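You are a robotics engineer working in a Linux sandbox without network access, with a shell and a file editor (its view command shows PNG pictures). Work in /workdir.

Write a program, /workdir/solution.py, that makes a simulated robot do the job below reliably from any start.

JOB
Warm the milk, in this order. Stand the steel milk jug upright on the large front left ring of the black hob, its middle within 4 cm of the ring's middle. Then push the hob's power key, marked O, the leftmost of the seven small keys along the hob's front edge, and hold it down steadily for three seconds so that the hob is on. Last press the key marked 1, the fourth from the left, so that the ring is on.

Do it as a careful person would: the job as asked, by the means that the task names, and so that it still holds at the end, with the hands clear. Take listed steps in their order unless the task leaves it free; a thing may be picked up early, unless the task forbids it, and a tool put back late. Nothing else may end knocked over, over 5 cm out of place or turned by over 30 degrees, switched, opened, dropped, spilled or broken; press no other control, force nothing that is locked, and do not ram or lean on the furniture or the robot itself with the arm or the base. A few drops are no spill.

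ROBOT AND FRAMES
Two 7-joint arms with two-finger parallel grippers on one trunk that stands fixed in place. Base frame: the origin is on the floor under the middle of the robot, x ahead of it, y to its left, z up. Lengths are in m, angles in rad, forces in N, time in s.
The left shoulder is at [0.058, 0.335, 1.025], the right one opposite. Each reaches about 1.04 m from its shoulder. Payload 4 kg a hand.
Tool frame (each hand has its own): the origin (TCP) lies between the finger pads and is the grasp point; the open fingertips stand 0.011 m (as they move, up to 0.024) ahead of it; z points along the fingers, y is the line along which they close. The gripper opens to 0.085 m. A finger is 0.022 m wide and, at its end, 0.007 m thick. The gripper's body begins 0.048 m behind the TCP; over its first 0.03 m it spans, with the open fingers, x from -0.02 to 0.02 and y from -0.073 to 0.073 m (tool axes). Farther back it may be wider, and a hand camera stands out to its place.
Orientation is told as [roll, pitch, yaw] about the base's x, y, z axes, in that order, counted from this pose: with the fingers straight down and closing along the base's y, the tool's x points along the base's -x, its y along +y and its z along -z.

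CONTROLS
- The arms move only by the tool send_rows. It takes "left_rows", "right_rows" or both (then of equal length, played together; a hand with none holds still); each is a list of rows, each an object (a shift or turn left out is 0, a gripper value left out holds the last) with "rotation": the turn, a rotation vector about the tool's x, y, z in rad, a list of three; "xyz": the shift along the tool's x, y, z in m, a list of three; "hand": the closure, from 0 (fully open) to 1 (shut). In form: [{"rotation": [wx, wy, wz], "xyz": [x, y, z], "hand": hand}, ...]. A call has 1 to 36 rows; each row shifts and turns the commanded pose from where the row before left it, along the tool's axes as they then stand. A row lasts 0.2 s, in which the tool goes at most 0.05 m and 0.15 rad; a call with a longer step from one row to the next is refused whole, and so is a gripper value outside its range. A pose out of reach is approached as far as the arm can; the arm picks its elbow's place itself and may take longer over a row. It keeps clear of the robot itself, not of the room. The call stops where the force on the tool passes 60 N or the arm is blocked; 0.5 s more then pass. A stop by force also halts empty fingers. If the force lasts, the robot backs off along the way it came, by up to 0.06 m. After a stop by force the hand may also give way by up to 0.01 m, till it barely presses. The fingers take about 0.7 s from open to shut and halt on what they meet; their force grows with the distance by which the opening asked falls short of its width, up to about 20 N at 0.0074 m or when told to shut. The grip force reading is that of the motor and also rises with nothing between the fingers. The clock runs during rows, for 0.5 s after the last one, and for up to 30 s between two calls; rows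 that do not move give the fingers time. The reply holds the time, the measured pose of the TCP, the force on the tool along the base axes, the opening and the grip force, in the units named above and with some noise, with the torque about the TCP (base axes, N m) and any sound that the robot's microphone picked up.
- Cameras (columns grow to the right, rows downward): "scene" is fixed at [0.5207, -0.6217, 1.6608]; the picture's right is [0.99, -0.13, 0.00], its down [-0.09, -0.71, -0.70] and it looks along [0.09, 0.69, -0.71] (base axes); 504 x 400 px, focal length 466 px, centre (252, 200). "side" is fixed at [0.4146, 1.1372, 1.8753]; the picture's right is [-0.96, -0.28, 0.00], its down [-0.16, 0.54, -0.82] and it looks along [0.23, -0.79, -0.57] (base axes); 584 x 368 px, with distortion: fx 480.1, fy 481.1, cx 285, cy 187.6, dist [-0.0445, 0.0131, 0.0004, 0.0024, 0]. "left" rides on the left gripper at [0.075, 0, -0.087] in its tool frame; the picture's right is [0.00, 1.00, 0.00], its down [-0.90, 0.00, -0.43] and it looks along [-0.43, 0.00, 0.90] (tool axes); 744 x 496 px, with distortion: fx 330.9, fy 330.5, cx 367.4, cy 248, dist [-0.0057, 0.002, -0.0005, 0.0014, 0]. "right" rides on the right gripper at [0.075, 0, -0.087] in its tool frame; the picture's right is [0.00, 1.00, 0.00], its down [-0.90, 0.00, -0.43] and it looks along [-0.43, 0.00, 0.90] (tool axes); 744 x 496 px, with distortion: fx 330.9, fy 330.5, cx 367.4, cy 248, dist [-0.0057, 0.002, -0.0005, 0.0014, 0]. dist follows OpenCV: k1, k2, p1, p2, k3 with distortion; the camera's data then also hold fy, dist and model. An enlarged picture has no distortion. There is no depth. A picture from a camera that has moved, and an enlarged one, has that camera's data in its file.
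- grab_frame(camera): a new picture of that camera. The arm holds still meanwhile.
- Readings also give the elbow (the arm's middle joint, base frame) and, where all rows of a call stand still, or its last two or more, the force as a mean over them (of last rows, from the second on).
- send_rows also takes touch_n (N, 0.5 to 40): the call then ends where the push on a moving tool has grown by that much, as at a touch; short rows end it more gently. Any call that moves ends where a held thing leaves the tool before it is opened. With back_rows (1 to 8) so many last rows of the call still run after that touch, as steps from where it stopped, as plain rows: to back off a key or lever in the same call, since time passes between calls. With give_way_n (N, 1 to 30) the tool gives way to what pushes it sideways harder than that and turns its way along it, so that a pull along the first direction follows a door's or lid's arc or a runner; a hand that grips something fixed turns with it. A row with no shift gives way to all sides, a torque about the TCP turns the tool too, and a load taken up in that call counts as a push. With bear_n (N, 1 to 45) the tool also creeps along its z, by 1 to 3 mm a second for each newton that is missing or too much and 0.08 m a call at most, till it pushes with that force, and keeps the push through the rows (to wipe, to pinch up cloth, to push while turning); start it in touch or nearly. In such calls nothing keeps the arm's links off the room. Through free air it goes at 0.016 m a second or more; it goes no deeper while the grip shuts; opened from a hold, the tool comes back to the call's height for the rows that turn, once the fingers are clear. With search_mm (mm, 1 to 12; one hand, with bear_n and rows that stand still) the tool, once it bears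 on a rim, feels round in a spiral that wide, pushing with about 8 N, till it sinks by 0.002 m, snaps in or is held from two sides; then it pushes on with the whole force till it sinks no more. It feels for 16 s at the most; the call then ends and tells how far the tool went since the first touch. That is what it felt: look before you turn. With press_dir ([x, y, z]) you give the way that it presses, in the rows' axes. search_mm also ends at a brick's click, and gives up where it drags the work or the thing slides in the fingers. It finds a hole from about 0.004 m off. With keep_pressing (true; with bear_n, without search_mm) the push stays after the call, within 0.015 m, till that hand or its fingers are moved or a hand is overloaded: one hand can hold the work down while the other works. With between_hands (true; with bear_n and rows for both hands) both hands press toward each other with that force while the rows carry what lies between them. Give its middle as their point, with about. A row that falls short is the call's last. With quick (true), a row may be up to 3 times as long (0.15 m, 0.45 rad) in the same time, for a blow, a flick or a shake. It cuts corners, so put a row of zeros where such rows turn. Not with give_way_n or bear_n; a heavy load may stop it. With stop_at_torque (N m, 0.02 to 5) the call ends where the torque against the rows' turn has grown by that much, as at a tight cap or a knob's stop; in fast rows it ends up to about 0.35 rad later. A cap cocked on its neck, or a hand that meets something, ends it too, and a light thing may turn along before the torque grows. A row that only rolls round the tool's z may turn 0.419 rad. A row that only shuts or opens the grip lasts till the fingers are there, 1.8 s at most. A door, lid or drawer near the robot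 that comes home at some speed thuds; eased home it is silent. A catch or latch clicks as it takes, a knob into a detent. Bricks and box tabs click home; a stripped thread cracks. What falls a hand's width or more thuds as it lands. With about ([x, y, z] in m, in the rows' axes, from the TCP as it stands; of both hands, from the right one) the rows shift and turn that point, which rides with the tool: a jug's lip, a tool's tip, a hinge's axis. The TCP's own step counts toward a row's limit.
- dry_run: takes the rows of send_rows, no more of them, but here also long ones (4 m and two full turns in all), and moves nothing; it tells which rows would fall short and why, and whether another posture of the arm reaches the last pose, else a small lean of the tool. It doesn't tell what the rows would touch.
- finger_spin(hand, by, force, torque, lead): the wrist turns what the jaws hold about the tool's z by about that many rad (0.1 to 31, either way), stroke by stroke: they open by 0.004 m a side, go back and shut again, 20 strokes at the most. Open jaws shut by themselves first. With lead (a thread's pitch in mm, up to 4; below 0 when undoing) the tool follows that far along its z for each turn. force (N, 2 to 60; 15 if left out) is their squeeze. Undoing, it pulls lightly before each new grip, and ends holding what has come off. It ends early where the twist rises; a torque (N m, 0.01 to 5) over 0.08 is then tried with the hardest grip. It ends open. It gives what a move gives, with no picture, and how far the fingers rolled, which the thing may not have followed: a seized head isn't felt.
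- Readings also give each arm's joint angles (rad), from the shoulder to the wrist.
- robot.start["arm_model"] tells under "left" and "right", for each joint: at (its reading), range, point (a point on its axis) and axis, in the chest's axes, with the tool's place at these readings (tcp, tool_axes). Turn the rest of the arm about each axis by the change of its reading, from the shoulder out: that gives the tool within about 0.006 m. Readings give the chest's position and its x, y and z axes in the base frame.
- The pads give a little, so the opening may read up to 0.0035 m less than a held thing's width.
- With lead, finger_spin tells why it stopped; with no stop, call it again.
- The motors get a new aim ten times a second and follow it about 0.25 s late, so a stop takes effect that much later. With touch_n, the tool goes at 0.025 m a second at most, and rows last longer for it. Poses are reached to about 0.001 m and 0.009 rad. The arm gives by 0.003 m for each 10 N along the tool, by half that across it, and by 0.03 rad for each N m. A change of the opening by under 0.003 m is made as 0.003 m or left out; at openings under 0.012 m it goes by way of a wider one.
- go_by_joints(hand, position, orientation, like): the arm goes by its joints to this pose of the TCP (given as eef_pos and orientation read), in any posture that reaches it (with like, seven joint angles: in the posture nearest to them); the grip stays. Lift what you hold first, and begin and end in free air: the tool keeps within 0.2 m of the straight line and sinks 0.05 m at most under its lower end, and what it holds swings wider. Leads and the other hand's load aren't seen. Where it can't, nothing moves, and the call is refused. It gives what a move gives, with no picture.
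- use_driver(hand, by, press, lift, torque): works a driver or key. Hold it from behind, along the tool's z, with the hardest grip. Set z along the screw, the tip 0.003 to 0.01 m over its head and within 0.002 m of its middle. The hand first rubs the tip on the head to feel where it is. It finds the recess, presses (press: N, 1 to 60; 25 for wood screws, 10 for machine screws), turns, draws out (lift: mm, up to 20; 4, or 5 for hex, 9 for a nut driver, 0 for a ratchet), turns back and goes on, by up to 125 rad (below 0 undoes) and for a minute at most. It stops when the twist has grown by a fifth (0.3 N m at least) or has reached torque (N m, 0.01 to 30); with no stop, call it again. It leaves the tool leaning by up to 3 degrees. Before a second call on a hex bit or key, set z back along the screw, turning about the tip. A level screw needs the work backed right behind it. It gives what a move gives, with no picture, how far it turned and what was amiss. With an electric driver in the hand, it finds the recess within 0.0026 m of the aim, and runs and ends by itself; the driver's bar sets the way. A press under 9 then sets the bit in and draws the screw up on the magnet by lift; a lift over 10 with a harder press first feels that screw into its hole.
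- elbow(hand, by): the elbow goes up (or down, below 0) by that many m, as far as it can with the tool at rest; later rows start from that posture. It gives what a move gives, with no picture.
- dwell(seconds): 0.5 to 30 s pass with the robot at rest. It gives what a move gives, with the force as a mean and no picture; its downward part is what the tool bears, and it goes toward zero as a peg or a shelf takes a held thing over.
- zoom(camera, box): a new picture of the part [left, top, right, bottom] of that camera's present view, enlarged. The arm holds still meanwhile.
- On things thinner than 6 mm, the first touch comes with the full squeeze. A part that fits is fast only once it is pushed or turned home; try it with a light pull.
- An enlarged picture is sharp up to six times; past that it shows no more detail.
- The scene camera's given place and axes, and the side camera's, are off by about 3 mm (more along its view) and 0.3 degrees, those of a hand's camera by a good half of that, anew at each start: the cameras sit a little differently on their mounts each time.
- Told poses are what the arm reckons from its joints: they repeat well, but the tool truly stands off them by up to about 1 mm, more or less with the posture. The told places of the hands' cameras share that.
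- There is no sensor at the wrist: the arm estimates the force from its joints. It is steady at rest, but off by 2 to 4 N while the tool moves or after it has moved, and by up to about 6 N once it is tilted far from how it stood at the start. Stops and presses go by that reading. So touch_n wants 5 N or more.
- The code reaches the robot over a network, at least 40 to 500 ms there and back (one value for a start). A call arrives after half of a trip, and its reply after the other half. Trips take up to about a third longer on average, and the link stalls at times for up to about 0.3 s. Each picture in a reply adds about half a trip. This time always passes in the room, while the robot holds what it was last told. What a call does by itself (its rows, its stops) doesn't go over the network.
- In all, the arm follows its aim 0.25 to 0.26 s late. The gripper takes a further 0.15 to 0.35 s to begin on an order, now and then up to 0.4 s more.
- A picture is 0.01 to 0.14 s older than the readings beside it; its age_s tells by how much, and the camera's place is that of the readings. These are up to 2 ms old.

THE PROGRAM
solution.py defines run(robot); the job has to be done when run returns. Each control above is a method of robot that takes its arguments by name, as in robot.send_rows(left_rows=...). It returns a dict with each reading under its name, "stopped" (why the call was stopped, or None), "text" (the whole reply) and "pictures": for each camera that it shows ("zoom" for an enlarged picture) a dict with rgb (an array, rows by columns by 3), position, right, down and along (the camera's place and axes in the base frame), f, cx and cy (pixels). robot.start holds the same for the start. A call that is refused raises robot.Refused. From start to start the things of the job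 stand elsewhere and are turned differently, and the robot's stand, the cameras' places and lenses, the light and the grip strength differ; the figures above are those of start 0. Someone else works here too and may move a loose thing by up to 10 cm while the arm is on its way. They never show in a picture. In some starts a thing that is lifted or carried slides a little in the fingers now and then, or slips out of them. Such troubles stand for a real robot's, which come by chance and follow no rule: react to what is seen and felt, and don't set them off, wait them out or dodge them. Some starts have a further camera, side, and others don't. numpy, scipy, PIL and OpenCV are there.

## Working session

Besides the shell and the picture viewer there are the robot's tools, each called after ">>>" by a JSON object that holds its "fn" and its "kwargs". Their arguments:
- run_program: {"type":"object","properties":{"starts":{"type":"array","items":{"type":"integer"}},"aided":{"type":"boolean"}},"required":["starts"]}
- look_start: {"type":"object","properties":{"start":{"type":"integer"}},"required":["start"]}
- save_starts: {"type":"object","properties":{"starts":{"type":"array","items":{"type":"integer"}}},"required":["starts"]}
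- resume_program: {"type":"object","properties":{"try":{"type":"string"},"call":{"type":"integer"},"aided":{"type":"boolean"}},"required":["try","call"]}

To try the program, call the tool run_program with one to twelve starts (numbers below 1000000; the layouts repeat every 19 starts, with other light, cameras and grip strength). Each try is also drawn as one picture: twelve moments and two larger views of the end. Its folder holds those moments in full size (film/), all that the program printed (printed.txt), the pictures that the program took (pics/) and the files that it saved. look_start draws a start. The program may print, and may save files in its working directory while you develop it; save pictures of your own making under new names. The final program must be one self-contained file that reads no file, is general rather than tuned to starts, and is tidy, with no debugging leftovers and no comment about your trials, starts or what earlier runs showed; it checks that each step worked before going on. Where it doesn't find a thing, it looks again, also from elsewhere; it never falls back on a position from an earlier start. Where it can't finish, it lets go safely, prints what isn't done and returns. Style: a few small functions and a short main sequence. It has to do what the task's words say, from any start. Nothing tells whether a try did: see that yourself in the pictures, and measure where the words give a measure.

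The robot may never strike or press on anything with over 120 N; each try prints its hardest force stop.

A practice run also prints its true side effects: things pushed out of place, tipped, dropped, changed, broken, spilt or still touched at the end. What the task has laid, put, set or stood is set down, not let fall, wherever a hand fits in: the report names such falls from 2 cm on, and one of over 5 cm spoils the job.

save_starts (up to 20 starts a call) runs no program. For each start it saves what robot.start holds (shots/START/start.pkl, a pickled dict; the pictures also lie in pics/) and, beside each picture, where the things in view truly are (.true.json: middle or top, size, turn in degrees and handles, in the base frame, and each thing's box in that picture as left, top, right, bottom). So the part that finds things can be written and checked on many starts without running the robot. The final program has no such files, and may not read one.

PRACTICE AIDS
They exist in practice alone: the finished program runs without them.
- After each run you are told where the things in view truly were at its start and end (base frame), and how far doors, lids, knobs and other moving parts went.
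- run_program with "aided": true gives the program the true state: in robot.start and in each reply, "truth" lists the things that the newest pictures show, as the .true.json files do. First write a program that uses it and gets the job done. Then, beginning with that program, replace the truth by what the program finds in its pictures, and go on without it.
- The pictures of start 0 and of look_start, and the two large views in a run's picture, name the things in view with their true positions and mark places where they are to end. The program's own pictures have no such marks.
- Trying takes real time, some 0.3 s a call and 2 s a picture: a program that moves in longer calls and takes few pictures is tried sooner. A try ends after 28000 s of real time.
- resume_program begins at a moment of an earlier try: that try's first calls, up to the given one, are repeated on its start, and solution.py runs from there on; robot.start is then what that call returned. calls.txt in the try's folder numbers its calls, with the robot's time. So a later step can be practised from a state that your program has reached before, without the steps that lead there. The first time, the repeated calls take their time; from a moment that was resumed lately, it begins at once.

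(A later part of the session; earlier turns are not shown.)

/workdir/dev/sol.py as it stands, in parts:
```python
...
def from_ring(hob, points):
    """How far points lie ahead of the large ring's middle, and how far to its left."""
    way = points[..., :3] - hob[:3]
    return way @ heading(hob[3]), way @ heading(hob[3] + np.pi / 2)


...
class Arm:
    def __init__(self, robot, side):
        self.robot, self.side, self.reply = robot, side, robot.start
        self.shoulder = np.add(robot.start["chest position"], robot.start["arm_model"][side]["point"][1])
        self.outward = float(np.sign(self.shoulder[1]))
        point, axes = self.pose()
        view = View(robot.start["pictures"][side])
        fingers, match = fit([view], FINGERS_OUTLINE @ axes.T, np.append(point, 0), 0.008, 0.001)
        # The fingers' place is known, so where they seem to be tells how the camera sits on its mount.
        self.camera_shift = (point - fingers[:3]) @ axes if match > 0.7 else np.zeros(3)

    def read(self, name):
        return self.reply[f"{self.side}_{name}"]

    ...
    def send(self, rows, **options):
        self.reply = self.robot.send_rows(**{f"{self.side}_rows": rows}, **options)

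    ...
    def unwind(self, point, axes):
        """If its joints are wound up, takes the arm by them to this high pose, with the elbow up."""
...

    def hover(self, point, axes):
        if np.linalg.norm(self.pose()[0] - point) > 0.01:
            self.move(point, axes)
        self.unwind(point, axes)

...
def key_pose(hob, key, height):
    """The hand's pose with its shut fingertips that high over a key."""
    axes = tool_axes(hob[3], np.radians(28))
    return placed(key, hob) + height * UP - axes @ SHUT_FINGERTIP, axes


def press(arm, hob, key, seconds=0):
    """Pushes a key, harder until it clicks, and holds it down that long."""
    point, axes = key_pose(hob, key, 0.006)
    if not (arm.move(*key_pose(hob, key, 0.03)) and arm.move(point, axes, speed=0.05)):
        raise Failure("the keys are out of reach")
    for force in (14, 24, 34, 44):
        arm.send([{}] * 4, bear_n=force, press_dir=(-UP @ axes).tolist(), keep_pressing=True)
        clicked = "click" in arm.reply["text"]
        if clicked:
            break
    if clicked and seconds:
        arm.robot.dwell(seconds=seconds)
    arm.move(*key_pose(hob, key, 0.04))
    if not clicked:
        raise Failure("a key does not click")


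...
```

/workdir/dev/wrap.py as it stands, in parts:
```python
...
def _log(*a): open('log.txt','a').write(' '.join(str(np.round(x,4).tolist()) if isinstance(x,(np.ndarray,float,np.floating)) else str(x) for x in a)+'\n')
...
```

```bash
cd /workdir; python dev/brief.py '016_*' | sed 's/press None; press None; //'; grep -v "^fit" runs/016_start60/log.txt | sed -n 10,42p | cut -c1-90; sed -n '1,/^# Geometry/p' dev/sol.py; awk 'length>120{print FILENAME": "FNR": "length}' dev/sol.py; python -m pyflakes dev/sol.py 2>&1 | head -3
```

```text
== 016_start59 
  fing 0.88; fing 0.92; hob 1.83; hob 0.94; 
  jug 3 [0.7923, 0.3303, 0.8788] 1.25; 
  jug 2 [0.7923, 0.3343, 0.8788] 1.38; rim 1.59(-0,-1,0); handle 178 0.75; grasp left [0.0, 45.0] 0.068 room 0.0099; corner [-0.0445, 0.455] [-0.03, 0.39]; rim 0.88(0,-0,3); rim 0.89(-0,-0,-0); rim 0.91(0,1,0); take_jug True 0.0736; carry [0.0, 0.0] 0.0736 touch; 
  jug 2 [0.837, -0.1216, 0.8848] 1.45; rim 1.76(1,-2,0); handle 148 1.26; redness 111.8212; ring_is_on True; 
  jug 2 [0.837, -0.1256, 0.8848] 1.44; rim 1.85(2,1,0); handle 146 1.36;
  max|j| [0.5, 1.1, 0.4, 1.9, 0.5, 0.7, 0.8]
== 016_start60 
  fing 0.91; fing 0.9; hob 1.88; hob 0.88; 
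  jug 3 [0.8216, 0.344, 0.8786] 1.41; 
  jug 2 [0.8216, 0.344, 0.8786] 1.54; rim 1.75(-0,0,0); handle 108 1.62; grasp left [44.0, 55.0] 0.06 room 0.0087; corner [-0.0162, 0.3602] [0.0, 0.0]; rim 0.94(-0,-0,1); rim 0.96(-0,0,0); rim 0.95(-0,-1,1); take_jug True 0.0752; carry [-0.0021, 0.0461] 0.0728 touch; 
  jug 2 [0.8343, 0.032, 0.8846] 1.58; rim 1.74(2,-2,0); handle 42 0.99; grasp left [0.0, 55.0] 0.06 room 0.0087; corner [-0.0023, 0.0465] [0.0, 0.0]; rim 0.94(-3,2,6); rim 0.93(0,-1,-2); rim 0.97(-0,0,1); take_jug True 0.0748; carry [0.0, 0.0] 0.07 touch; 
  jug 2 [0.8424, -0.02, 0.8846] 1.4; rim 1.74(-0,2,0); handle 34 0.94; redness 105.5344; ring_is_on True; 
  jug 2 [0.8384, -0.016, 0.8846] 1.66; rim 1.72(0,0,0); handle 258 0.48;
  max|j| [0.7, 1.0, 0.7, 1.9, 0.8, 0.9, 1.5]
== 016_start61 
  fing 0.88; fing 0.91; hob 1.93; hob 0.91; 
  jug 3 [0.851, 0.3813, 0.879] 1.4; 
  jug 2 [0.855, 0.3813, 0.879] 1.58; rim 1.68(0,0,0); handle 204 1.0; grasp left [0.0, 50.0] 0.072 room 0.0102; corner [-0.0318, 0.4485] [-0.02, 0.3204]; rim 0.91(1,1,-3); rim 0.92(-1,-0,5); rim 0.92(1,0,0); take_jug True 0.0704; carry [0.0, 0.0] 0.0704 touch; 
  jug 2 [0.888, -0.0666, 0.885] 1.33; rim 1.7(2,1,0); handle 178 1.1; redness 105.2328; ring_is_on True; 
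  jug 2 [0.888, -0.0626, 0.885] 1.55; rim 1.73(-0,-1,0); handle 176 1.1;
  max|j| [0.5, 1.1, 0.5, 1.9, 0.6, 0.9, 0.8]
== 016_start87 
  fing 0.92; fing 0.84; hob 1.23; hob 0.87; 
  jug 3 [0.856, -0.2896, 0.883] 1.07; 
  jug 2 [0.8588, -0.2924, 0.883] 1.54; rim 1.76(-2,2,0); handle 232 1.23; grasp right [28.0, 40.0] 0.064 room 0.0103; corner [-0.0823, 0.4201] [-0.03, 0.3601]; rim 0.9(1,-0,3); rim 0.93(0,1,-3); rim 0.95(1,0,1); take_jug True 0.072; carry [0.0, 0.0] 0.072 touch; 
  jug 2 [0.6176, -0.6454, 0.889] 1.5; rim 1.84(1,-1,0); handle 170 1.18; redness 99.8286; ring_is_on True; 
  jug 2 [0.6176, -0.6454, 0.889] 1.51; rim 1.82(1,-1,0); handle 170 1.24;
  max|j| [0.8, 0.9, 0.5, 2.2, 0.5, 0.8, 0.9]
plan_grasp left [44.0, 55.0] 0.06 room 0.0087 [0.2s]
plan_corner [-0.0162, 0.3602] [0.0, 0.0] [0.0s]
      left t 38.3 13 [0.7674, 0.29, 1.012] F [-1.9, -1.1, -0.8] w 0.0852 [0.738, 0.826, 0.
      left t 40.4 7 [0.7928, 0.3173, 0.9665] F [-1.8, -1.2, -0.5] w 0.0852 [0.667, 0.915, 
      left t 42.8 8 [0.8191, 0.342, 0.9416] F [-1.4, 0.0, -1.0] w 0.0852 [0.588, 0.981, 0.
      left t 44.6 1 [0.8188, 0.3421, 0.942] F [-1.3, -1.0, -0.5] w 0.0752 [0.59, 0.979, 0.
take_jug True 0.0752 [0.3s]
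      left t 45.8 3 [0.8199, 0.3418, 0.96] F [-1.1, -0.5, -3.5] w 0.074 [0.581, 0.955, 0.6
      left t 47.7 7 [0.8218, 0.2828, 0.9588] F [-1.0, 0.3, -3.7] w 0.074 [0.651, 0.911, 0.
      left t 49.7 7 [0.8254, 0.2239, 0.9611] F [-3.6, -1.2, -3.7] w 0.074 [0.672, 0.866, 0
      left t 51.7 7 [0.8272, 0.1637, 0.9595] F [-1.5, 0.1, -4.4] w 0.074 [0.679, 0.841, 0.
      left t 52.8 3 [0.8283, 0.1497, 0.9606] F [-3.3, 1.0, -4.6] w 0.074 [0.67, 0.836, 0.5
      left t 54.8 7 [0.8309, 0.0902, 0.9596] F [-2.5, 0.8, -4.7] w 0.074 [0.599, 0.824, 0.
      left t 57.2 7 [0.8338, 0.0316, 0.9594] F [-3.3, 1.3, -4.0] w 0.0728 [0.459, 0.836, 0
      left t 59.3 11 [0.8336, 0.0313, 0.9517] F [-2.8, 1.1, -2.2] w 0.0728 [0.471, 0.846, 
carry_jug [-0.0021, 0.0461] 0.0728 stopped in row 7 (left hand): the force on the tool cha
      left t 60.6 1 [0.8336, 0.0312, 0.9517] F [-3.9, 1.8, -2.6] w 0.0852 [0.48, 0.846, 0.
      left t 63.4 11 [0.7466, 0.0551, 1.015] F [-2.8, -0.1, -1.2] w 0.0852 [0.606, 0.59, 0
      left t 65.7 8 [0.6142, 0.0926, 1.1185] F [-1.7, 0.4, -1.3] w 0.0852 [-0.089, 0.26, -
      left t 67.0 3 [0.6593, 0.0997, 1.1314] F [-3.6, 0.9, -0.9] w 0.0852 [-0.063, 0.344, 
spot_jug 2 [0.8343, 0.032, 0.8846] 1.58 [1.0s]
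spot_handle 42 0.99 [0.0s]
plan_grasp left [0.0, 55.0] 0.06 room 0.0087 [0.2s]
plan_corner [-0.0023, 0.0465] [0.0, 0.0] [0.0s]
      left t 70.7 8 [0.7656, 0.0593, 1.0186] F [-4.3, 1.7, -1.5] w 0.0852 [0.342, 0.609, -
      left t 72.8 7 [0.7954, 0.0464, 0.9776] F [-3.0, 0.5, -2.0] w 0.0852 [0.361, 0.728, -
      left t 75.3 9 [0.8318, 0.0324, 0.9502] F [-2.8, 1.9, -0.6] w 0.0852 [0.333, 0.845, -
      left t 77.2 1 [0.8316, 0.0326, 0.9506] F [-2.4, 1.8, -0.5] w 0.0748 [0.335, 0.843, -
take_jug True 0.0748 [0.3s]
      left t 78.3 3 [0.8337, 0.031, 0.9617] F [-2.3, 0.5, -3.3] w 0.0748 [0.323, 0.834, -0
      left t 80.6 5 [0.8362, -0.0158, 0.9658] F [-2.7, 2.3, 2.2] w 0.07 [0.356, 0.876, -0.
      left t 82.1 11 [0.8365, -0.016, 0.9658] F [-2.5, 0.9, 0.2] w 0.07 [0.353, 0.876, -0.
carry_jug [0.0, 0.0] 0.07 stopped in row 5 (left hand): the force on the tool changed by a
"""Stands the milk jug on the hob's large front left ring, then switches on the hob and that ring.

Things are found by fitting their outlines to the edges in the pictures. A pose is (x, y, z, yaw)
in the base frame: for the hob, the middle of its large ring with yaw toward the wall; for the jug,
the middle of its foot with yaw toward its handle. Lengths are in m, angles in rad, forces in N.
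"""
import contextlib
import itertools
from collections import namedtuple

import cv2
import numpy as np
from scipy.spatial import cKDTree
from scipy.spatial.transform import Rotation

UP = np.array([0.0, 0.0, 1.0])

# The hand, in the tool frame. A box is (half width in x, least |y|, greatest |y|, front z).
FINGERS_DOWN = np.diag([-1.0, 1.0, -1.0])
WRIST_TO_TCP, WRIST_REACH, FOLDED_REACH = 0.31, 0.715, 0.48
SHUT_FINGERTIP = np.array([-0.011, 0.0, 0.024])
OPEN_FINGER_SIDE = np.array([(0.01, 0.0448, -0.026), (0.01, 0.049, -0.026),
                             (0.01, 0.049, 0.0085), (0.01, 0.0448, 0.0085)])
HAND_BOXES = np.array([(0.011, 0.036, 0.055, 0.014), (0.02, 0.03, 0.073, -0.028),
                       (0.02, 0.0, 0.073, -0.048), (0.04, 0.0, 0.073, -0.078)])

# The hob, from the middle of its large ring. A ring is (ahead, left, radius).
HOB_FRONT, HOB_BACK, HOB_LEFT, HOB_RIGHT, HOB_THICKNESS = -0.185, 0.335, 0.146, -0.441, 0.006
HOB_RINGS = [(0.0, 0.0, 0.105), (0.2, 0.0, 0.075), (-0.01, -0.295, 0.075), (0.19, -0.295, 0.09)]
POWER_KEY, RING_KEY, RING_DISPLAY = (-0.161, -0.0175, 0.0), (-0.161, -0.1575, 0.0), (-0.122, 0.0, 0.0)

# The jug, from the middle of its foot, with the middle line of its wire handle.
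JUG_RADIUS, JUG_SHOULDER, RIM_RADIUS, JUG_HEIGHT, WIRE_RADIUS = 0.038, 0.053, 0.0315, 0.088, 0.004
HANDLE = np.array([(0.036, 0, 0.078), (0.043, 0, 0.077), (0.05, 0, 0.076), (0.057, 0, 0.075),
                   (0.061, 0, 0.072), (0.063, 0, 0.066), (0.063, 0, 0.056), (0.0625, 0, 0.046),
                   (0.062, 0, 0.036), (0.061, 0, 0.028), (0.056, 0, 0.022), (0.048, 0, 0.022), (0.04, 0, 0.022)])

SURVEY_TURNS = (0.12, 0.5, -0.1)  # how far outward the resting hands look, one look after another
SPARE_REACH = 0.08                # beyond the jug, for a hand that has to come in from the side
CARRY_HEIGHT = 0.012              # over the glass: low, so that a jug that slips lands upright
ON_RING, OFF_RING = 0.014, 0.02   # from the ring's middle: a jug well placed, and one to place anew

Grasp = namedtuple("Grasp", "swing tilt height")


class Failure(Exception):
    """A step could not be done."""


# Geometry
python3.13: No module named pyflakes
```

```bash
cd /workdir; python - <<'EOF'
s=open('dev/sol.py').read()
def rep(a,b):
    global s
    assert s.count(a)==1,(a,s.count(a)); s=s.replace(a,b)
rep('''key_pose(hob, key, 0.006)''','''key_pose(hob, key, 0.008)''')
rep('''arm.send([{}] * 4, bear_n''','''arm.send([{}] * 5, bear_n''')
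rep('''@ axes if match > 0.7 else''','''@ axes if match > 0.6 else''')
rep('''    def hover(self, point, axes):
''','''    def hover(self, point, axes):
        """Goes to a pose high over the worktop, where there is room to unwind."""
''')
open('dev/sol.py','w').write(s)
EOF
cat > dev/straddle.py <<'EOF'
_stops=[0.172,0.153]
_st=stations
def stations(jug,corner,hob):
    stop=_stops.pop(0) if _stops else None
    last=None
    for foot in _st(jug,corner,hob):
        if stop is not None and last is not None and from_ring(hob,foot)[1]<stop:
            a,b=from_ring(hob,last)[1],from_ring(hob,foot)[1]; _log('STRADDLE',stop)
            yield last+(foot-last)*(a-stop)/(a-b); return
        last=foot; yield foot
EOF
cat dev/sol.py dev/wrap.py dev/straddle.py > solution.py; python -c "import solution"
```

```text
(no output)
```

>>> {"fn": "run_program", "kwargs": {"starts": [57,54,44]}}

```text
start 57: the program ran to its end; ended at 173 s after 91 calls; force stops 0; side effects: none; picture: runs/017_start57/film.png
truly, at the start (base frame, m): milk jug middle [0.865, 0.277, 0.924], turned -55.0 degrees; hob front left ring top [0.89, -0.119, 0.886], turned -90.0 degrees; hob power key middle [0.729, -0.136, 0.886], slid to -0.0 (shut 0.0, open 0.002); hob one zone key middle [0.729, -0.276, 0.886], slid to -0.0 (shut 0.0, open 0.002)
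truly, at the end (base frame, m): milk jug middle [0.909, -0.123, 0.93], turned -76.0 degrees; hob front left ring top [0.89, -0.119, 0.886], turned -90.0 degrees; hob power key middle [0.729, -0.136, 0.886], slid to -0.0 (shut 0.0, open 0.002); hob one zone key middle [0.729, -0.276, 0.886], slid to -0.0 (shut 0.0, open 0.002); hob four zone key middle [0.729, -0.396, 0.886], slid to -0.0 (shut 0.0, open 0.002); hob three zone key middle [0.729, -0.356, 0.886], slid to -0.0 (shut 0.0, open 0.002); hob two zone key middle [0.729, -0.316, 0.886], slid to -0.0 (shut 0.0, open 0.002); hob plus key middle [0.729, -0.216, 0.886], slid to -0.0 (shut 0.0, open 0.002); oven temperature dial middle [0.621, -0.436, 0.776], turned to -0.0 degrees (shut 0.0, open 260.0); hob minus key middle [0.729, -0.176, 0.886], slid to -0.0 (shut 0.0, open 0.002); dishwasher tablet middle [0.75, 0.186, 0.891], turned 175.0 degrees; dishwasher program dial middle [0.648, 0.347, 0.761], turned to 0.0 degrees (shut 0.0, open 240.0); dishwasher tablet middle [0.75, 0.14, 0.891], turned 179.0 degrees; tablet dish middle [0.75, 0.14, 0.887], turned 180.0 degrees; espresso machine steam wand middle [0.945, 0.55, 1.186], slid to 0.075 (shut 0.0, open 0.075)
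truly, parts that move: hob power key slides from 0 (shut) to 2 (open) mm: -0 at the start, -0 to 1.3 on the way, -0 at the end; hob one zone key slides from 0 (shut) to 2 (open) mm: -0 at the start, -0 to 1.4 on the way, -0 at the end; dishwasher program dial turns from 0 (shut) to 240 (open) degrees: 0 at the start, 0 to 0 on the way, 0 at the end; dishwasher power button slides from 0 (shut) to 2 (open) mm: -0 at the start, -0 to -0 on the way, -0 at the end; espresso machine steam wand slides from 0 (shut) to 75 (open) mm: 75 at the start, 75 to 75 on the way, 75 at the end; hob four zone key slides from 0 (shut) to 2 (open) mm: -0 at the start, -0 to -0 on the way, -0 at the end; hob three zone key slides from 0 (shut) to 2 (open) mm: -0 at the start, -0 to -0 on the way, -0 at the end; hob two zone key slides from 0 (shut) to 2 (open) mm: -0 at the start, -0 to -0 on the way, -0 at the end

start 54: the program ran to its end; ended at 185 s after 91 calls; force stops 0; side effects: none; picture: runs/017_start54/film.png
truly, at the start (base frame, m): milk jug middle [0.8, 0.413, 0.924], turned 111.0 degrees; hob front left ring top [0.84, -0.069, 0.886], turned -90.0 degrees; hob power key middle [0.679, -0.086, 0.886], slid to -0.0 (shut 0.0, open 0.002); hob one zone key middle [0.679, -0.226, 0.886], slid to -0.0 (shut 0.0, open 0.002); dishwasher tablet middle [0.7, 0.144, 0.891], turned -177.0 degrees; dishwasher tablet middle [0.7, 0.19, 0.891], turned 179.0 degrees; tablet dish middle [0.7, 0.19, 0.887], turned 180.0 degrees; dishwasher tablet middle [0.7, 0.236, 0.891], turned 175.0 degrees; dishwasher start button middle [0.607, 0.147, 0.755], slid to -0.0 (shut 0.0, open 0.002); oven mode dial middle [0.572, -0.046, 0.776], turned to -0.0 degrees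 (shut 0.0, open 270.0); hob minus key middle [0.679, -0.126, 0.886], slid to -0.0 (shut 0.0, open 0.002); hob plus key middle [0.679, -0.166, 0.886], slid to -0.0 (shut 0.0, open 0.002)
truly, at the end (base frame, m): milk jug middle [0.827, -0.071, 0.93], turned 81.0 degrees; hob front left ring top [0.84, -0.069, 0.886], turned -90.0 degrees; hob power key middle [0.679, -0.086, 0.886], slid to -0.0 (shut 0.0, open 0.002); hob one zone key middle [0.679, -0.226, 0.886], slid to -0.0 (shut 0.0, open 0.002); hob four zone key middle [0.679, -0.346, 0.886], slid to -0.0 (shut 0.0, open 0.002); hob three zone key middle [0.679, -0.306, 0.886], slid to -0.0 (shut 0.0, open 0.002); hob two zone key middle [0.679, -0.266, 0.886], slid to -0.0 (shut 0.0, open 0.002); dishwasher tablet middle [0.7, 0.236, 0.891], turned 175.0 degrees; dishwasher tablet middle [0.7, 0.19, 0.891], turned 179.0 degrees; tablet dish middle [0.7, 0.19, 0.887], turned 180.0 degrees; hob plus key middle [0.679, -0.166, 0.886], slid to -0.0 (shut 0.0, open 0.002); oven temperature dial middle [0.571, -0.386, 0.776], turned to -0.0 degrees (shut 0.0, open 260.0); dishwasher tablet middle [0.7, 0.144, 0.891], turned -177.0 degrees; hob minus key middle [0.679, -0.126, 0.886], slid to -0.0 (shut 0.0, open 0.002); espresso machine steam wand middle [0.895, 0.6, 1.186], slid to 0.075 (shut 0.0, open 0.075)
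truly, parts that move: hob power key slides from 0 (shut) to 2 (open) mm: -0 at the start, -0 to 1.4 on the way, -0 at the end; hob one zone key slides from 0 (shut) to 2 (open) mm: -0 at the start, -0 to 1.5 on the way, -0 at the end; dishwasher start button slides from 0 (shut) to 2 (open) mm: -0 at the start, -0 to -0 on the way, -0 at the end; oven mode dial turns from 0 (shut) to 270 (open) degrees: -0 at the start, -0 to -0 on the way, -0 at the end; hob minus key slides from 0 (shut) to 2 (open) mm: -0 at the start, -0 to -0 on the way, -0 at the end; hob plus key slides from 0 (shut) to 2 (open) mm: -0 at the start, -0 to -0 on the way, -0 at the end; dishwasher program dial turns from 0 (shut) to 240 (open) degrees: 0 at the start, 0 to 0 on the way, 0 at the end; espresso machine steam wand slides from 0 (shut) to 75 (open) mm: 75 at the start, 75 to 75 on the way, 75 at the end

start 44: the program ran to its end; ended at 159 s after 91 calls; force stops 0; side effects: none; picture: runs/017_start44/film.png
truly, at the start (base frame, m): milk jug middle [0.85, 0.376, 0.924], turned 13.0 degrees; hob front left ring top [0.84, -0.068, 0.886], turned -90.0 degrees; hob power key middle [0.679, -0.086, 0.886], slid to -0.0 (shut 0.0, open 0.002); hob one zone key middle [0.679, -0.226, 0.886], slid to -0.0 (shut 0.0, open 0.002); hob two zone key middle [0.679, -0.266, 0.886], slid to -0.0 (shut 0.0, open 0.002); hob plus key middle [0.679, -0.166, 0.886], slid to -0.0 (shut 0.0, open 0.002); hob three zone key middle [0.679, -0.306, 0.886], slid to -0.0 (shut 0.0, open 0.002); hob minus key middle [0.679, -0.126, 0.886], slid to -0.0 (shut 0.0, open 0.002); hob four zone key middle [0.679, -0.346, 0.886], slid to -0.0 (shut 0.0, open 0.002); oven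 temperature dial middle [0.572, -0.386, 0.776], turned to -0.0 degrees (shut 0.0, open 260.0); oven mode dial middle [0.572, -0.046, 0.776], turned to -0.0 degrees (shut 0.0, open 270.0)
truly, at the end (base frame, m): milk jug middle [0.851, -0.062, 0.93], turned -59.0 degrees; hob front left ring top [0.84, -0.068, 0.886], turned -90.0 degrees; hob power key middle [0.679, -0.086, 0.886], slid to -0.0 (shut 0.0, open 0.002); hob one zone key middle [0.679, -0.226, 0.886], slid to -0.0 (shut 0.0, open 0.002); hob four zone key middle [0.679, -0.346, 0.886], slid to -0.0 (shut 0.0, open 0.002); hob three zone key middle [0.679, -0.306, 0.886], slid to -0.0 (shut 0.0, open 0.002); hob two zone key middle [0.679, -0.266, 0.886], slid to -0.0 (shut 0.0, open 0.002); dishwasher tablet middle [0.7, 0.236, 0.891], turned 175.0 degrees; dishwasher tablet middle [0.7, 0.19, 0.891], turned 179.0 degrees; tablet dish middle [0.7, 0.19, 0.887], turned -180.0 degrees; hob plus key middle [0.679, -0.166, 0.886], slid to -0.0 (shut 0.0, open 0.002); oven temperature dial middle [0.572, -0.386, 0.776], turned to -0.0 degrees (shut 0.0, open 260.0); dishwasher tablet middle [0.7, 0.144, 0.891], turned -177.0 degrees; hob minus key middle [0.679, -0.126, 0.886], slid to -0.0 (shut 0.0, open 0.002); espresso machine steam wand middle [0.895, 0.6, 1.186], slid to 0.075 (shut 0.0, open 0.075)
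truly, parts that move: hob power key slides from 0 (shut) to 2 (open) mm: -0 at the start, -0 to 1.4 on the way, -0 at the end; hob one zone key slides from 0 (shut) to 2 (open) mm: -0 at the start, -0 to 1.5 on the way, -0 at the end; hob two zone key slides from 0 (shut) to 2 (open) mm: -0 at the start, -0 to -0 on the way, -0 at the end; hob plus key slides from 0 (shut) to 2 (open) mm: -0 at the start, -0 to -0 on the way, -0 at the end; hob three zone key slides from 0 (shut) to 2 (open) mm: -0 at the start, -0 to -0 on the way, -0 at the end; hob minus key slides from 0 (shut) to 2 (open) mm: -0 at the start, -0 to -0 on the way, -0 at the end; hob four zone key slides from 0 (shut) to 2 (open) mm: -0 at the start, -0 to -0 on the way, -0 at the end; oven temperature dial turns from 0 (shut) to 260 (open) degrees: -0 at the start, -0 to -0 on the way, -0 at the end
```

```bash
cd /workdir; python dev/brief.py '017_*' | cut -c1-220 | head -120
```

```text
== 017_start44 
  fing 0.91; fing 0.89; hob 2.52; hob 0.88; 
  jug 4 [0.8533, 0.3639, 0.8796] 1.99; 
  jug 2 [0.8533, 0.3639, 0.8796] 1.34; rim 1.66(-2,-2,0); handle 102 1.6; grasp left [36.0, 55.0] 0.06 room 0.0087; corner [0.0137, 0.4297] [0.01, 0.399]; rim 0.94(2,0,-3); rim 0.96(-0,-1,2); rim 0.95(-2,-2,2); take_jug 
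  jug 2 [0.8464, 0.1078, 0.8796] 1.32; rim 1.76(-1,1,0); handle 58 1.21; grasp left [12.0, 55.0] 0.06 room 0.0087; corner [0.0067, 0.177] [0.0, 0.0]; rim 0.88(-2,-2,3); rim 0.86(1,1,-1); rim 0.94(-1,-0,1); take_jug True 
  jug 2 [0.8465, 0.0918, 0.8796] 1.22; rim 1.66(0,1,0); handle 56 1.07; grasp left [12.0, 55.0] 0.06 room 0.0087; corner [0.008, 0.1607] [0.0, 0.0]; rim 0.84(-4,-2,5); rim 0.85(2,0,-2); rim 0.91(-0,-0,0); take_jug True 0
  jug 2 [0.8392, -0.0682, 0.8856] 1.34; rim 1.72(-2,-1,0); handle 30 1.01; press None; press None; redness 99.8297; ring_is_on True; 
  jug 2 [0.8392, -0.0722, 0.8856] 1.56; rim 1.64(0,2,0); handle 252 0.47;
  max|j| [0.8, 1.0, 0.8, 1.9, 0.6, 0.8, 1.2]
== 017_start54 
  fing 0.9; fing 0.93; hob 2.71; hob 0.9; 
  jug 4 [0.8151, 0.4185, 0.8776] 1.85; 
  jug 2 [0.8111, 0.4185, 0.8776] 1.47; rim 1.71(2,2,0); handle 200 0.9; grasp left [0.0, 40.0] 0.064 room 0.0102; corner [-0.026, 0.4905] [0.0, 0.0]; rim 0.91(-0,-2,6); rim 0.88(0,-1,-3); rim 0.94(0,2,1); take_jug True 0
  jug 2 [0.819, 0.3624, 0.8776] 1.6; rim 1.68(-1,0,0); handle 198 0.95; grasp left [0.0, 40.0] 0.064 room 0.0102; corner [-0.0207, 0.4325] [0.0, 0.0]; rim 0.91(-1,-1,6); rim 0.89(0,-0,-0); rim 0.93(0,0,-0); take_jug True
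  jug 2 [0.8344, 0.0984, 0.8776] 1.15; rim 1.44(-1,-2,0); handle 186 1.07; grasp left [4.0, 40.0] 0.064 room 0.0102; corner [-0.0048, 0.1665] [0.0, 0.0]; rim 0.91(-4,1,7); rim 0.86(-0,-0,0); rim 0.95(-0,-1,2); take_jug T
  jug 2 [0.842, -0.0696, 0.8836] 1.42; rim 1.68(1,-2,0); handle 172 1.18; press None; press None; redness 114.3855; ring_is_on True; 
  jug 2 [0.838, -0.0736, 0.8836] 1.47; rim 1.75(2,0,0); handle 170 1.17;
  max|j| [0.4, 1.0, 0.5, 1.9, 0.6, 0.8, 0.9]
== 017_start57 
  fing 0.92; fing 0.92; hob 2.55; hob 0.9; 
  jug 4 [0.8515, 0.2697, 0.8814] 2.07; 
  jug 2 [0.8515, 0.2657, 0.8814] 1.51; rim 1.68(-0,1,0); handle 36 0.55; grasp left [0.0, 60.0] 0.06 room 0.0093; corner [-0.0405, 0.3893] [-0.03, 0.3615]; rim 0.93(4,-0,-7); rim 0.95(-2,0,2); rim 0.93(-2,-0,3); take_jug
  jug 2 [0.875, 0.0536, 0.8814] 1.46; rim 1.68(1,2,0); handle 20 0.52; grasp left [0.0, 60.0] 0.06 room 0.0093; corner [-0.015, 0.178] [0.0, 0.0]; rim 0.86(-2,-0,2); rim 0.89(0,-0,-0); rim 0.92(-0,0,0); take_jug True 0.0
  jug 2 [0.883, 0.0376, 0.8814] 1.2; rim 1.48(0,2,0); handle 188 0.98; grasp left [4.0, 55.0] 0.072 room 0.0059; corner [-0.0075, 0.1615] [0.0, 0.0]; rim 0.83(-2,0,3); rim 0.83(1,-0,-1); rim 0.87(-0,-2,1); take_jug True 
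  jug 2 [0.8946, -0.1264, 0.8874] 1.45; rim 1.69(-2,0,0); handle 14 0.88; press None; press None; redness 107.718; ring_is_on True; 
  jug 2 [0.8946, -0.1304, 0.8874] 1.48; rim 1.71(2,2,0); handle 136 0.56;
  max|j| [0.5, 1.1, 0.4, 1.9, 0.4, 0.8, 0.7]
```

```bash
cd /workdir; wc dev/sol.py; cat dev/sol.py | head -330
```

```text
  484  2836 22805 dev/sol.py
"""Stands the milk jug on the hob's large front left ring, then switches on the hob and that ring.

Things are found by fitting their outlines to the edges in the pictures. A pose is (x, y, z, yaw)
in the base frame: for the hob, the middle of its large ring with yaw toward the wall; for the jug,
the middle of its foot with yaw toward its handle. Lengths are in m, angles in rad, forces in N.
"""
import contextlib
import itertools
from collections import namedtuple

import cv2
import numpy as np
from scipy.spatial import cKDTree
from scipy.spatial.transform import Rotation

UP = np.array([0.0, 0.0, 1.0])

# The hand, in the tool frame. A box is (half width in x, least |y|, greatest |y|, front z).
FINGERS_DOWN = np.diag([-1.0, 1.0, -1.0])
WRIST_TO_TCP, WRIST_REACH, FOLDED_REACH = 0.31, 0.715, 0.48
SHUT_FINGERTIP = np.array([-0.011, 0.0, 0.024])
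OPEN_FINGER_SIDE = np.array([(0.01, 0.0448, -0.026), (0.01, 0.049, -0.026),
                             (0.01, 0.049, 0.0085), (0.01, 0.0448, 0.0085)])
HAND_BOXES = np.array([(0.011, 0.036, 0.055, 0.014), (0.02, 0.03, 0.073, -0.028),
                       (0.02, 0.0, 0.073, -0.048), (0.04, 0.0, 0.073, -0.078)])

# The hob, from the middle of its large ring. A ring is (ahead, left, radius).
HOB_FRONT, HOB_BACK, HOB_LEFT, HOB_RIGHT, HOB_THICKNESS = -0.185, 0.335, 0.146, -0.441, 0.006
HOB_RINGS = [(0.0, 0.0, 0.105), (0.2, 0.0, 0.075), (-0.01, -0.295, 0.075), (0.19, -0.295, 0.09)]
POWER_KEY, RING_KEY, RING_DISPLAY = (-0.161, -0.0175, 0.0), (-0.161, -0.1575, 0.0), (-0.122, 0.0, 0.0)

# The jug, from the middle of its foot, with the middle line of its wire handle.
JUG_RADIUS, JUG_SHOULDER, RIM_RADIUS, JUG_HEIGHT, WIRE_RADIUS = 0.038, 0.053, 0.0315, 0.088, 0.004
HANDLE = np.array([(0.036, 0, 0.078), (0.043, 0, 0.077), (0.05, 0, 0.076), (0.057, 0, 0.075),
                   (0.061, 0, 0.072), (0.063, 0, 0.066), (0.063, 0, 0.056), (0.0625, 0, 0.046),
                   (0.062, 0, 0.036), (0.061, 0, 0.028), (0.056, 0, 0.022), (0.048, 0, 0.022), (0.04, 0, 0.022)])

SURVEY_TURNS = (0.12, 0.5, -0.1)  # how far outward the resting hands look, one look after another
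SPARE_REACH = 0.08                # beyond the jug, for a hand that has to come in from the side
CARRY_HEIGHT = 0.012              # over the glass: low, so that a jug that slips lands upright
ON_RING, OFF_RING = 0.014, 0.02   # from the ring's middle: a jug well placed, and one to place anew

Grasp = namedtuple("Grasp", "swing tilt height")


class Failure(Exception):
    """A step could not be done."""


# Geometry

def heading(angle):
    return np.stack([np.cos(angle), np.sin(angle), np.zeros_like(angle)], -1)


def bearing(start, end):
    way = end[..., :2] - start[..., :2]
    return np.arctan2(way[..., 1], way[..., 0])


def apart(one, other):
    return np.linalg.norm(one[..., :2] - other[..., :2], axis=-1)


def grid(*axes):
    return np.stack(np.meshgrid(*axes, indexing="ij"), -1).reshape(-1, len(axes))


def arc(middle, radius, start=0.0, end=2 * np.pi, count=49):
    return middle + radius * heading(np.linspace(start, end, count))


def placed(shape, poses):
    """The points of a shape in the base frame, for one pose or for each of many."""
    shape = np.asarray(shape)
    x, y, z, yaw = poses.T.reshape(4, *poses.shape[:-1], *[1] * (shape.ndim - 1))
    flat = (shape[..., 0] + 1j * shape[..., 1]) * np.exp(1j * yaw)
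    return np.stack([flat.real + x, flat.imag + y, shape[..., 2] + z], -1)


def from_ring(hob, points):
    """How far points lie ahead of the large ring's middle, and how far to its left."""
    way = points[..., :3] - hob[:3]
    return way @ heading(hob[3]), way @ heading(hob[3] + np.pi / 2)


def beyond_glass(hob, points):
    ahead, left = from_ring(hob, points)
    return np.max([HOB_FRONT - ahead, ahead - HOB_BACK, HOB_RIGHT - left, left - HOB_LEFT], 0)


def worktop(hob):
    """Points all over the hob's glass and the worktop beside it."""
    points = placed(grid(np.arange(-0.2, 0.2, 0.004), np.arange(-0.8, 0.8, 0.004), [0.0]), hob)
    points[beyond_glass(hob, points) > 0, 2] -= HOB_THICKNESS
    return points


def tool_axes(azimuth, tilt):
    """Fingers leaning from straight down toward the azimuth, closing level, camera on top."""
    along, across = np.sin(tilt) * heading(azimuth) - np.cos(tilt) * UP, heading(azimuth - np.pi / 2)
    return np.column_stack([np.cross(across, along), across, along])


# Seeing

HOB_CORNERS = grid([HOB_FRONT, HOB_BACK], [HOB_LEFT, HOB_RIGHT], [0.0])
HOB_OUTLINE = np.array([arc((ahead, left, 0), radius) for ahead, left, radius in HOB_RINGS]
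                       + [np.linspace(HOB_CORNERS[a], HOB_CORNERS[b], 49) for a, b in ((0, 1), (0, 2), (1, 3))])
RIM_OUTLINE = arc(JUG_HEIGHT * UP, RIM_RADIUS)[None]
NEAR_FOOT = arc(0.001 * UP, JUG_RADIUS, -1.45, 1.45, 13)
JUG_OUTLINE = np.array([RIM_OUTLINE[0, first:first + 13] for first in (0, 12, 24, 36)] + [NEAR_FOOT]
                       + [np.linspace(end, end + JUG_SHOULDER * UP, 13) for end in NEAR_FOOT[[0, -1]]])
HANDLE_OUTWARD = np.cross(np.gradient(HANDLE, axis=0), (0, 1, 0))
HANDLE_OUTLINE = np.array([HANDLE + side * WIRE_RADIUS * way / np.linalg.norm(way, axis=-1, keepdims=True)
                           for way in (HANDLE_OUTWARD, np.array([0, 1, 0])) for side in (1, -1)])
FINGERS_OUTLINE = np.array([np.linspace(OPEN_FINGER_SIDE[i - 1], OPEN_FINGER_SIDE[i], 13) * (1, side, 1)
                            for i in range(4) for side in (1, -1)])


class View:
    """A picture, freed of distortion, with the direction and the strength of its edges."""

    def __init__(self, picture, correction=0.0):
        lens = np.array([[picture["f"], 0, picture["cx"] - 0.5],
                         [0, picture.get("fy", picture["f"]), picture["cy"] - 0.5], [0, 0, 1]])
        self.position, self.focal = np.array(picture["position"]) + correction, picture["f"]
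        self.matrix = lens @ np.array([picture["right"], picture["down"], picture["along"]])
        self.rgb = cv2.undistort(np.float32(picture["rgb"]), lens, np.float64(picture.get("dist", [0] * 5)))
        tone = cv2.GaussianBlur(np.sqrt(self.rgb + 4), (0, 0), 0.7)
        slope = cv2.Sobel(tone, -1, 1, 0, scale=1 / 8) + 1j * cv2.Sobel(tone, -1, 0, 1, scale=1 / 8)
        self.edges = np.dstack([(slope ** 2).real.mean(2), (slope ** 2).imag.mean(2), (abs(slope) ** 2).mean(2)])

    def pixels(self, points):
        seen = (points - self.position) @ self.matrix.T
        return np.float32(seen[..., :2] / np.maximum(seen[..., 2:], 1e-3))

    def sample(self, image, points):
        pixels = self.pixels(points).reshape(-1, 1, 2)
        parts = np.array_split(pixels, len(pixels) // 30000 + 1)
        return np.vstack([cv2.remap(image, part, None, cv2.INTER_LINEAR) for part in parts]).reshape(points.shape)

    def match(self, outline, poses, slack):
        """For each pose, how well edges within about the slack run along the outline: 1 at best."""
        blur = slack * self.focal / np.linalg.norm(poses[:, :3].mean(0) - self.position)
        edges = cv2.GaussianBlur(self.edges, (0, 0), max(blur, 0.5))
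        edges /= edges[..., 2:] + 0.015
        matches = []
        for part in np.array_split(poses, len(poses) // 4000 + 1):
            curves = placed(outline, part)
            step = np.diff(self.pixels(curves) @ (1, 1j))
            across = -(step / (abs(step) + 1e-9)) ** 2
            found = self.sample(edges, (curves[:, :, 1:] + curves[:, :, :-1]) / 2)
            matches.append((found[..., 0] * across.real + found[..., 1] * across.imag).mean((1, 2)))
        return np.concatenate(matches)


def best_pose(views, outline, poses, slack):
    matches = sum(view.match(outline, poses, slack) for view in views)
    return poses[matches.argmax()], matches.max()


def fit(views, outline, pose, span, step, turns=(0.0,), level=False):
    """The best pose within about the span of the given one, by ever finer steps, and its match."""
    shifts = np.arange(-span, span + step / 2, step)
    for shrink in (1, 0.5, 0.25, 0.1):
        poses = pose + shrink * grid(shifts, shifts, [0.0] if level else shifts, turns)
        pose, match = best_pose(views, outline, poses, step * max(0.7 * shrink, 0.35))
    return pose, match


def fit_hob(views, pose):
    return fit(views, HOB_OUTLINE, pose, 0.012, 0.004, np.linspace(-0.03, 0.03, 5))


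def spot_hob(views):
    """Searches all that is in reach for the large ring, then turns the whole hob about it."""
    poses = grid(np.arange(0.2, 1.15, 0.008), np.arange(-1.0, 1.0, 0.008), np.arange(0.83, 0.95, 0.012), [0.0])
    poses = poses[np.hypot(poses[:, 0], poses[:, 1]) < 1.15]
    matches = sum(view.match(HOB_OUTLINE[:1, ::2], poses, 0.003) for view in views)
    turns = grid([0], [0], [0], np.radians(np.arange(-90, 90, 1.5)))
    poses = (poses[np.argsort(-matches)[:60], None] + turns).reshape(-1, 4)
    return fit_hob(views, best_pose(views, HOB_OUTLINE, poses, 0.003)[0])


def spot_jug(views, feet):
    """The one of these points on which an upright jug is best seen, and its match."""
    matches = sum(view.match(JUG_OUTLINE, np.column_stack([feet, bearing(feet, view.position)]), 0.002)
                  for view in views)
    return feet[matches.argmax()], matches.max()


def spot_handle(views, foot):
    """The jug's pose with its handle's direction. A handle that does not show is behind the jug."""
    jug, match = best_pose(views, HANDLE_OUTLINE, grid(*foot[:3, None], np.radians(np.arange(0, 360, 2))), 0.0007)
    return jug if match > 0.3 else np.append(foot[:3], bearing(views[-1].position, foot))


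# The arms

class Arm:
    def __init__(self, robot, side):
        self.robot, self.side, self.reply = robot, side, robot.start
        self.shoulder = np.add(robot.start["chest position"], robot.start["arm_model"][side]["point"][1])
        self.outward = float(np.sign(self.shoulder[1]))
        point, axes = self.pose()
        view = View(robot.start["pictures"][side])
        fingers, match = fit([view], FINGERS_OUTLINE @ axes.T, np.append(point, 0), 0.008, 0.001)
        # The fingers' place is known, so where they seem to be tells how the camera sits on its mount.
        self.camera_shift = (point - fingers[:3]) @ axes if match > 0.6 else np.zeros(3)

    def read(self, name):
        return self.reply[f"{self.side}_{name}"]

    def pose(self):
        turn = Rotation.from_euler("xyz", self.read("orientation"))
        return np.array(self.read("eef_pos")), turn.as_matrix() @ FINGERS_DOWN

    def send(self, rows, **options):
        self.reply = self.robot.send_rows(**{f"{self.side}_rows": rows}, **options)

    def move(self, point, axes, speed=0.15, **options):
        """Goes straight to a pose, starting and stopping gently, and tells whether it got there."""
        start, now = self.pose()
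        turn = Rotation.from_matrix(now.T @ axes).as_rotvec()
        count = int(1.2 * max(np.linalg.norm(point - start) / (0.2 * speed), np.linalg.norm(turn) / 0.08)) + 2
        pace = np.minimum(np.minimum(np.arange(count), np.arange(count)[::-1]) + 1, 3)
        rows = []
        for share in pace / pace.sum():
            rows.append({"xyz": (share * (point - start) @ now).tolist(), "rotation": (share * turn).tolist()})
            now = now @ Rotation.from_rotvec(share * turn).as_matrix()
        for first in range(0, count, 36):
            self.send(rows[first:first + 36], **options)
            if self.reply["stopped"]:
                return False
        return np.linalg.norm(self.pose()[0] - point) < 0.005

    def unwind(self, point, axes):
        """If its joints are wound up, takes the arm by them to this high pose, with the elbow up."""
        if np.abs(self.read("joint angles")[2::2]).max() > 1.5:
            posture = [-self.outward * bearing(self.shoulder, point), 0.3, 0, 1.6, 0, 0.8, 0]
            orientation = Rotation.from_matrix(axes @ FINGERS_DOWN).as_euler("xyz")
            with contextlib.suppress(self.robot.Refused):
                self.reply = self.robot.go_by_joints(hand=self.side, position=point.tolist(),
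                                                     orientation=orientation.tolist(), like=posture)

    def hover(self, point, axes):
        """Goes to a pose high over the worktop, where there is room to unwind."""
        if np.linalg.norm(self.pose()[0] - point) > 0.01:
            self.move(point, axes)
        self.unwind(point, axes)

    def rest_pose(self, turn=SURVEY_TURNS[0]):
        azimuth = self.outward * turn
        return self.shoulder + FOLDED_REACH * heading(azimuth) + 0.14 * UP, tool_axes(azimuth, np.pi / 4)

    def rest(self, turn=SURVEY_TURNS[0]):
        self.hover(*self.rest_pose(turn))

    def look(self):
        picture = self.robot.grab_frame(camera=self.side)["pictures"][self.side]
        return View(picture, self.pose()[1] @ self.camera_shift)

    def look_at(self, target):
        """A view of the target from above, along the straight way to it, which keeps the wrist in line."""
        azimuth = bearing(self.shoulder, target)
        point = target[:3] + 0.235 * UP - min(0.19, apart(self.shoulder, target) - FOLDED_REACH) * heading(azimuth)
        self.hover(point, tool_axes(azimuth, np.pi / 4))
        return self.look()


def take_arm(arms, *places):
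    """The arm that best reaches all the places; the other one is drawn back."""
    near, far = sorted(arms, key=lambda arm: max(apart(arm.shoulder, place) for place in places))
    far.rest()
    return near


# Finding

def survey(robot, arms, turn):
    """A view from each camera, with the arms drawn back."""
    for arm in arms:
        arm.rest(turn)
    fixed = [name for name in ("scene", "side") if name in robot.start["pictures"]]
    return [View(robot.grab_frame(camera=name)["pictures"][name]) for name in fixed] + [arm.look() for arm in arms]


def find_hob(robot, arms):
    """Spots the hob from afar, then measures it with the camera of the hand that will press its keys."""
    for turn in SURVEY_TURNS:
        hob, match = spot_hob(survey(robot, arms, turn))
        if match > 0.6:
            arm = take_arm(arms, placed(POWER_KEY, hob))
            hob, match = fit_hob([arm.look_at(placed((-0.04, -0.12, 0), hob))], hob)
            if match > 0.6:
                return hob
    raise Failure("the hob was not found")


def find_jug(arm, hob, guess):
    """Looks closely round the guess: the jug's pose, or None, and a view of the way to the ring."""
    views = [arm.look_at(placed((-0.05, 0.7 * from_ring(hob, guess)[1], 0), hob)), arm.look_at(guess)]
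    foot, match = spot_jug(views, worktop(hob))
    rim, rim_match = fit(views, RIM_OUTLINE, np.append(foot, 0), 0.006, 0.002, level=True)
    return spot_handle(views, rim) if match + rim_match > 2.3 else None, views[0]


# Planning

def grasp_pose(arm, foot, swing, tilt, height):
    """The hand's pose round a jug on this point, swung that far from the straight way to it."""
    axes = tool_axes(bearing(arm.shoulder, foot) + swing, tilt)
    return foot[:3] + height * UP - 0.003 * axes[:, 2], axes


def room_for_hand(jug, point, axes):
    """The least gap between the open hand, on its way in, and the jug's handle or near rim."""
    near_rim = jug[:3] + (JUG_HEIGHT - 0.002) * UP - (RIM_RADIUS - 0.003) * np.cross(UP, axes[:, 1])
    x, y, z = ((np.vstack([placed(HANDLE, jug), near_rim]) - point) @ axes).T[..., None]
    half_width, inner, outer, front = HAND_BOXES.T
    gaps = np.maximum([abs(x) - half_width, np.maximum(inner - abs(y), abs(y) - outer), z - front], 0)
    return np.linalg.norm(gaps, axis=0).min() - WIRE_RADIUS


def plan_grasp(arm, jug, hob):
    """The lowest, straightest grasp of the jug's body that clears the handle and reaches the ring."""
    merits = {}
    for grasp in itertools.starmap(Grasp, itertools.product(
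            np.radians(np.arange(-60, 61, 4)), np.radians(np.arange(35, 76, 5)), (0.06, 0.064, 0.068, 0.072))):
```

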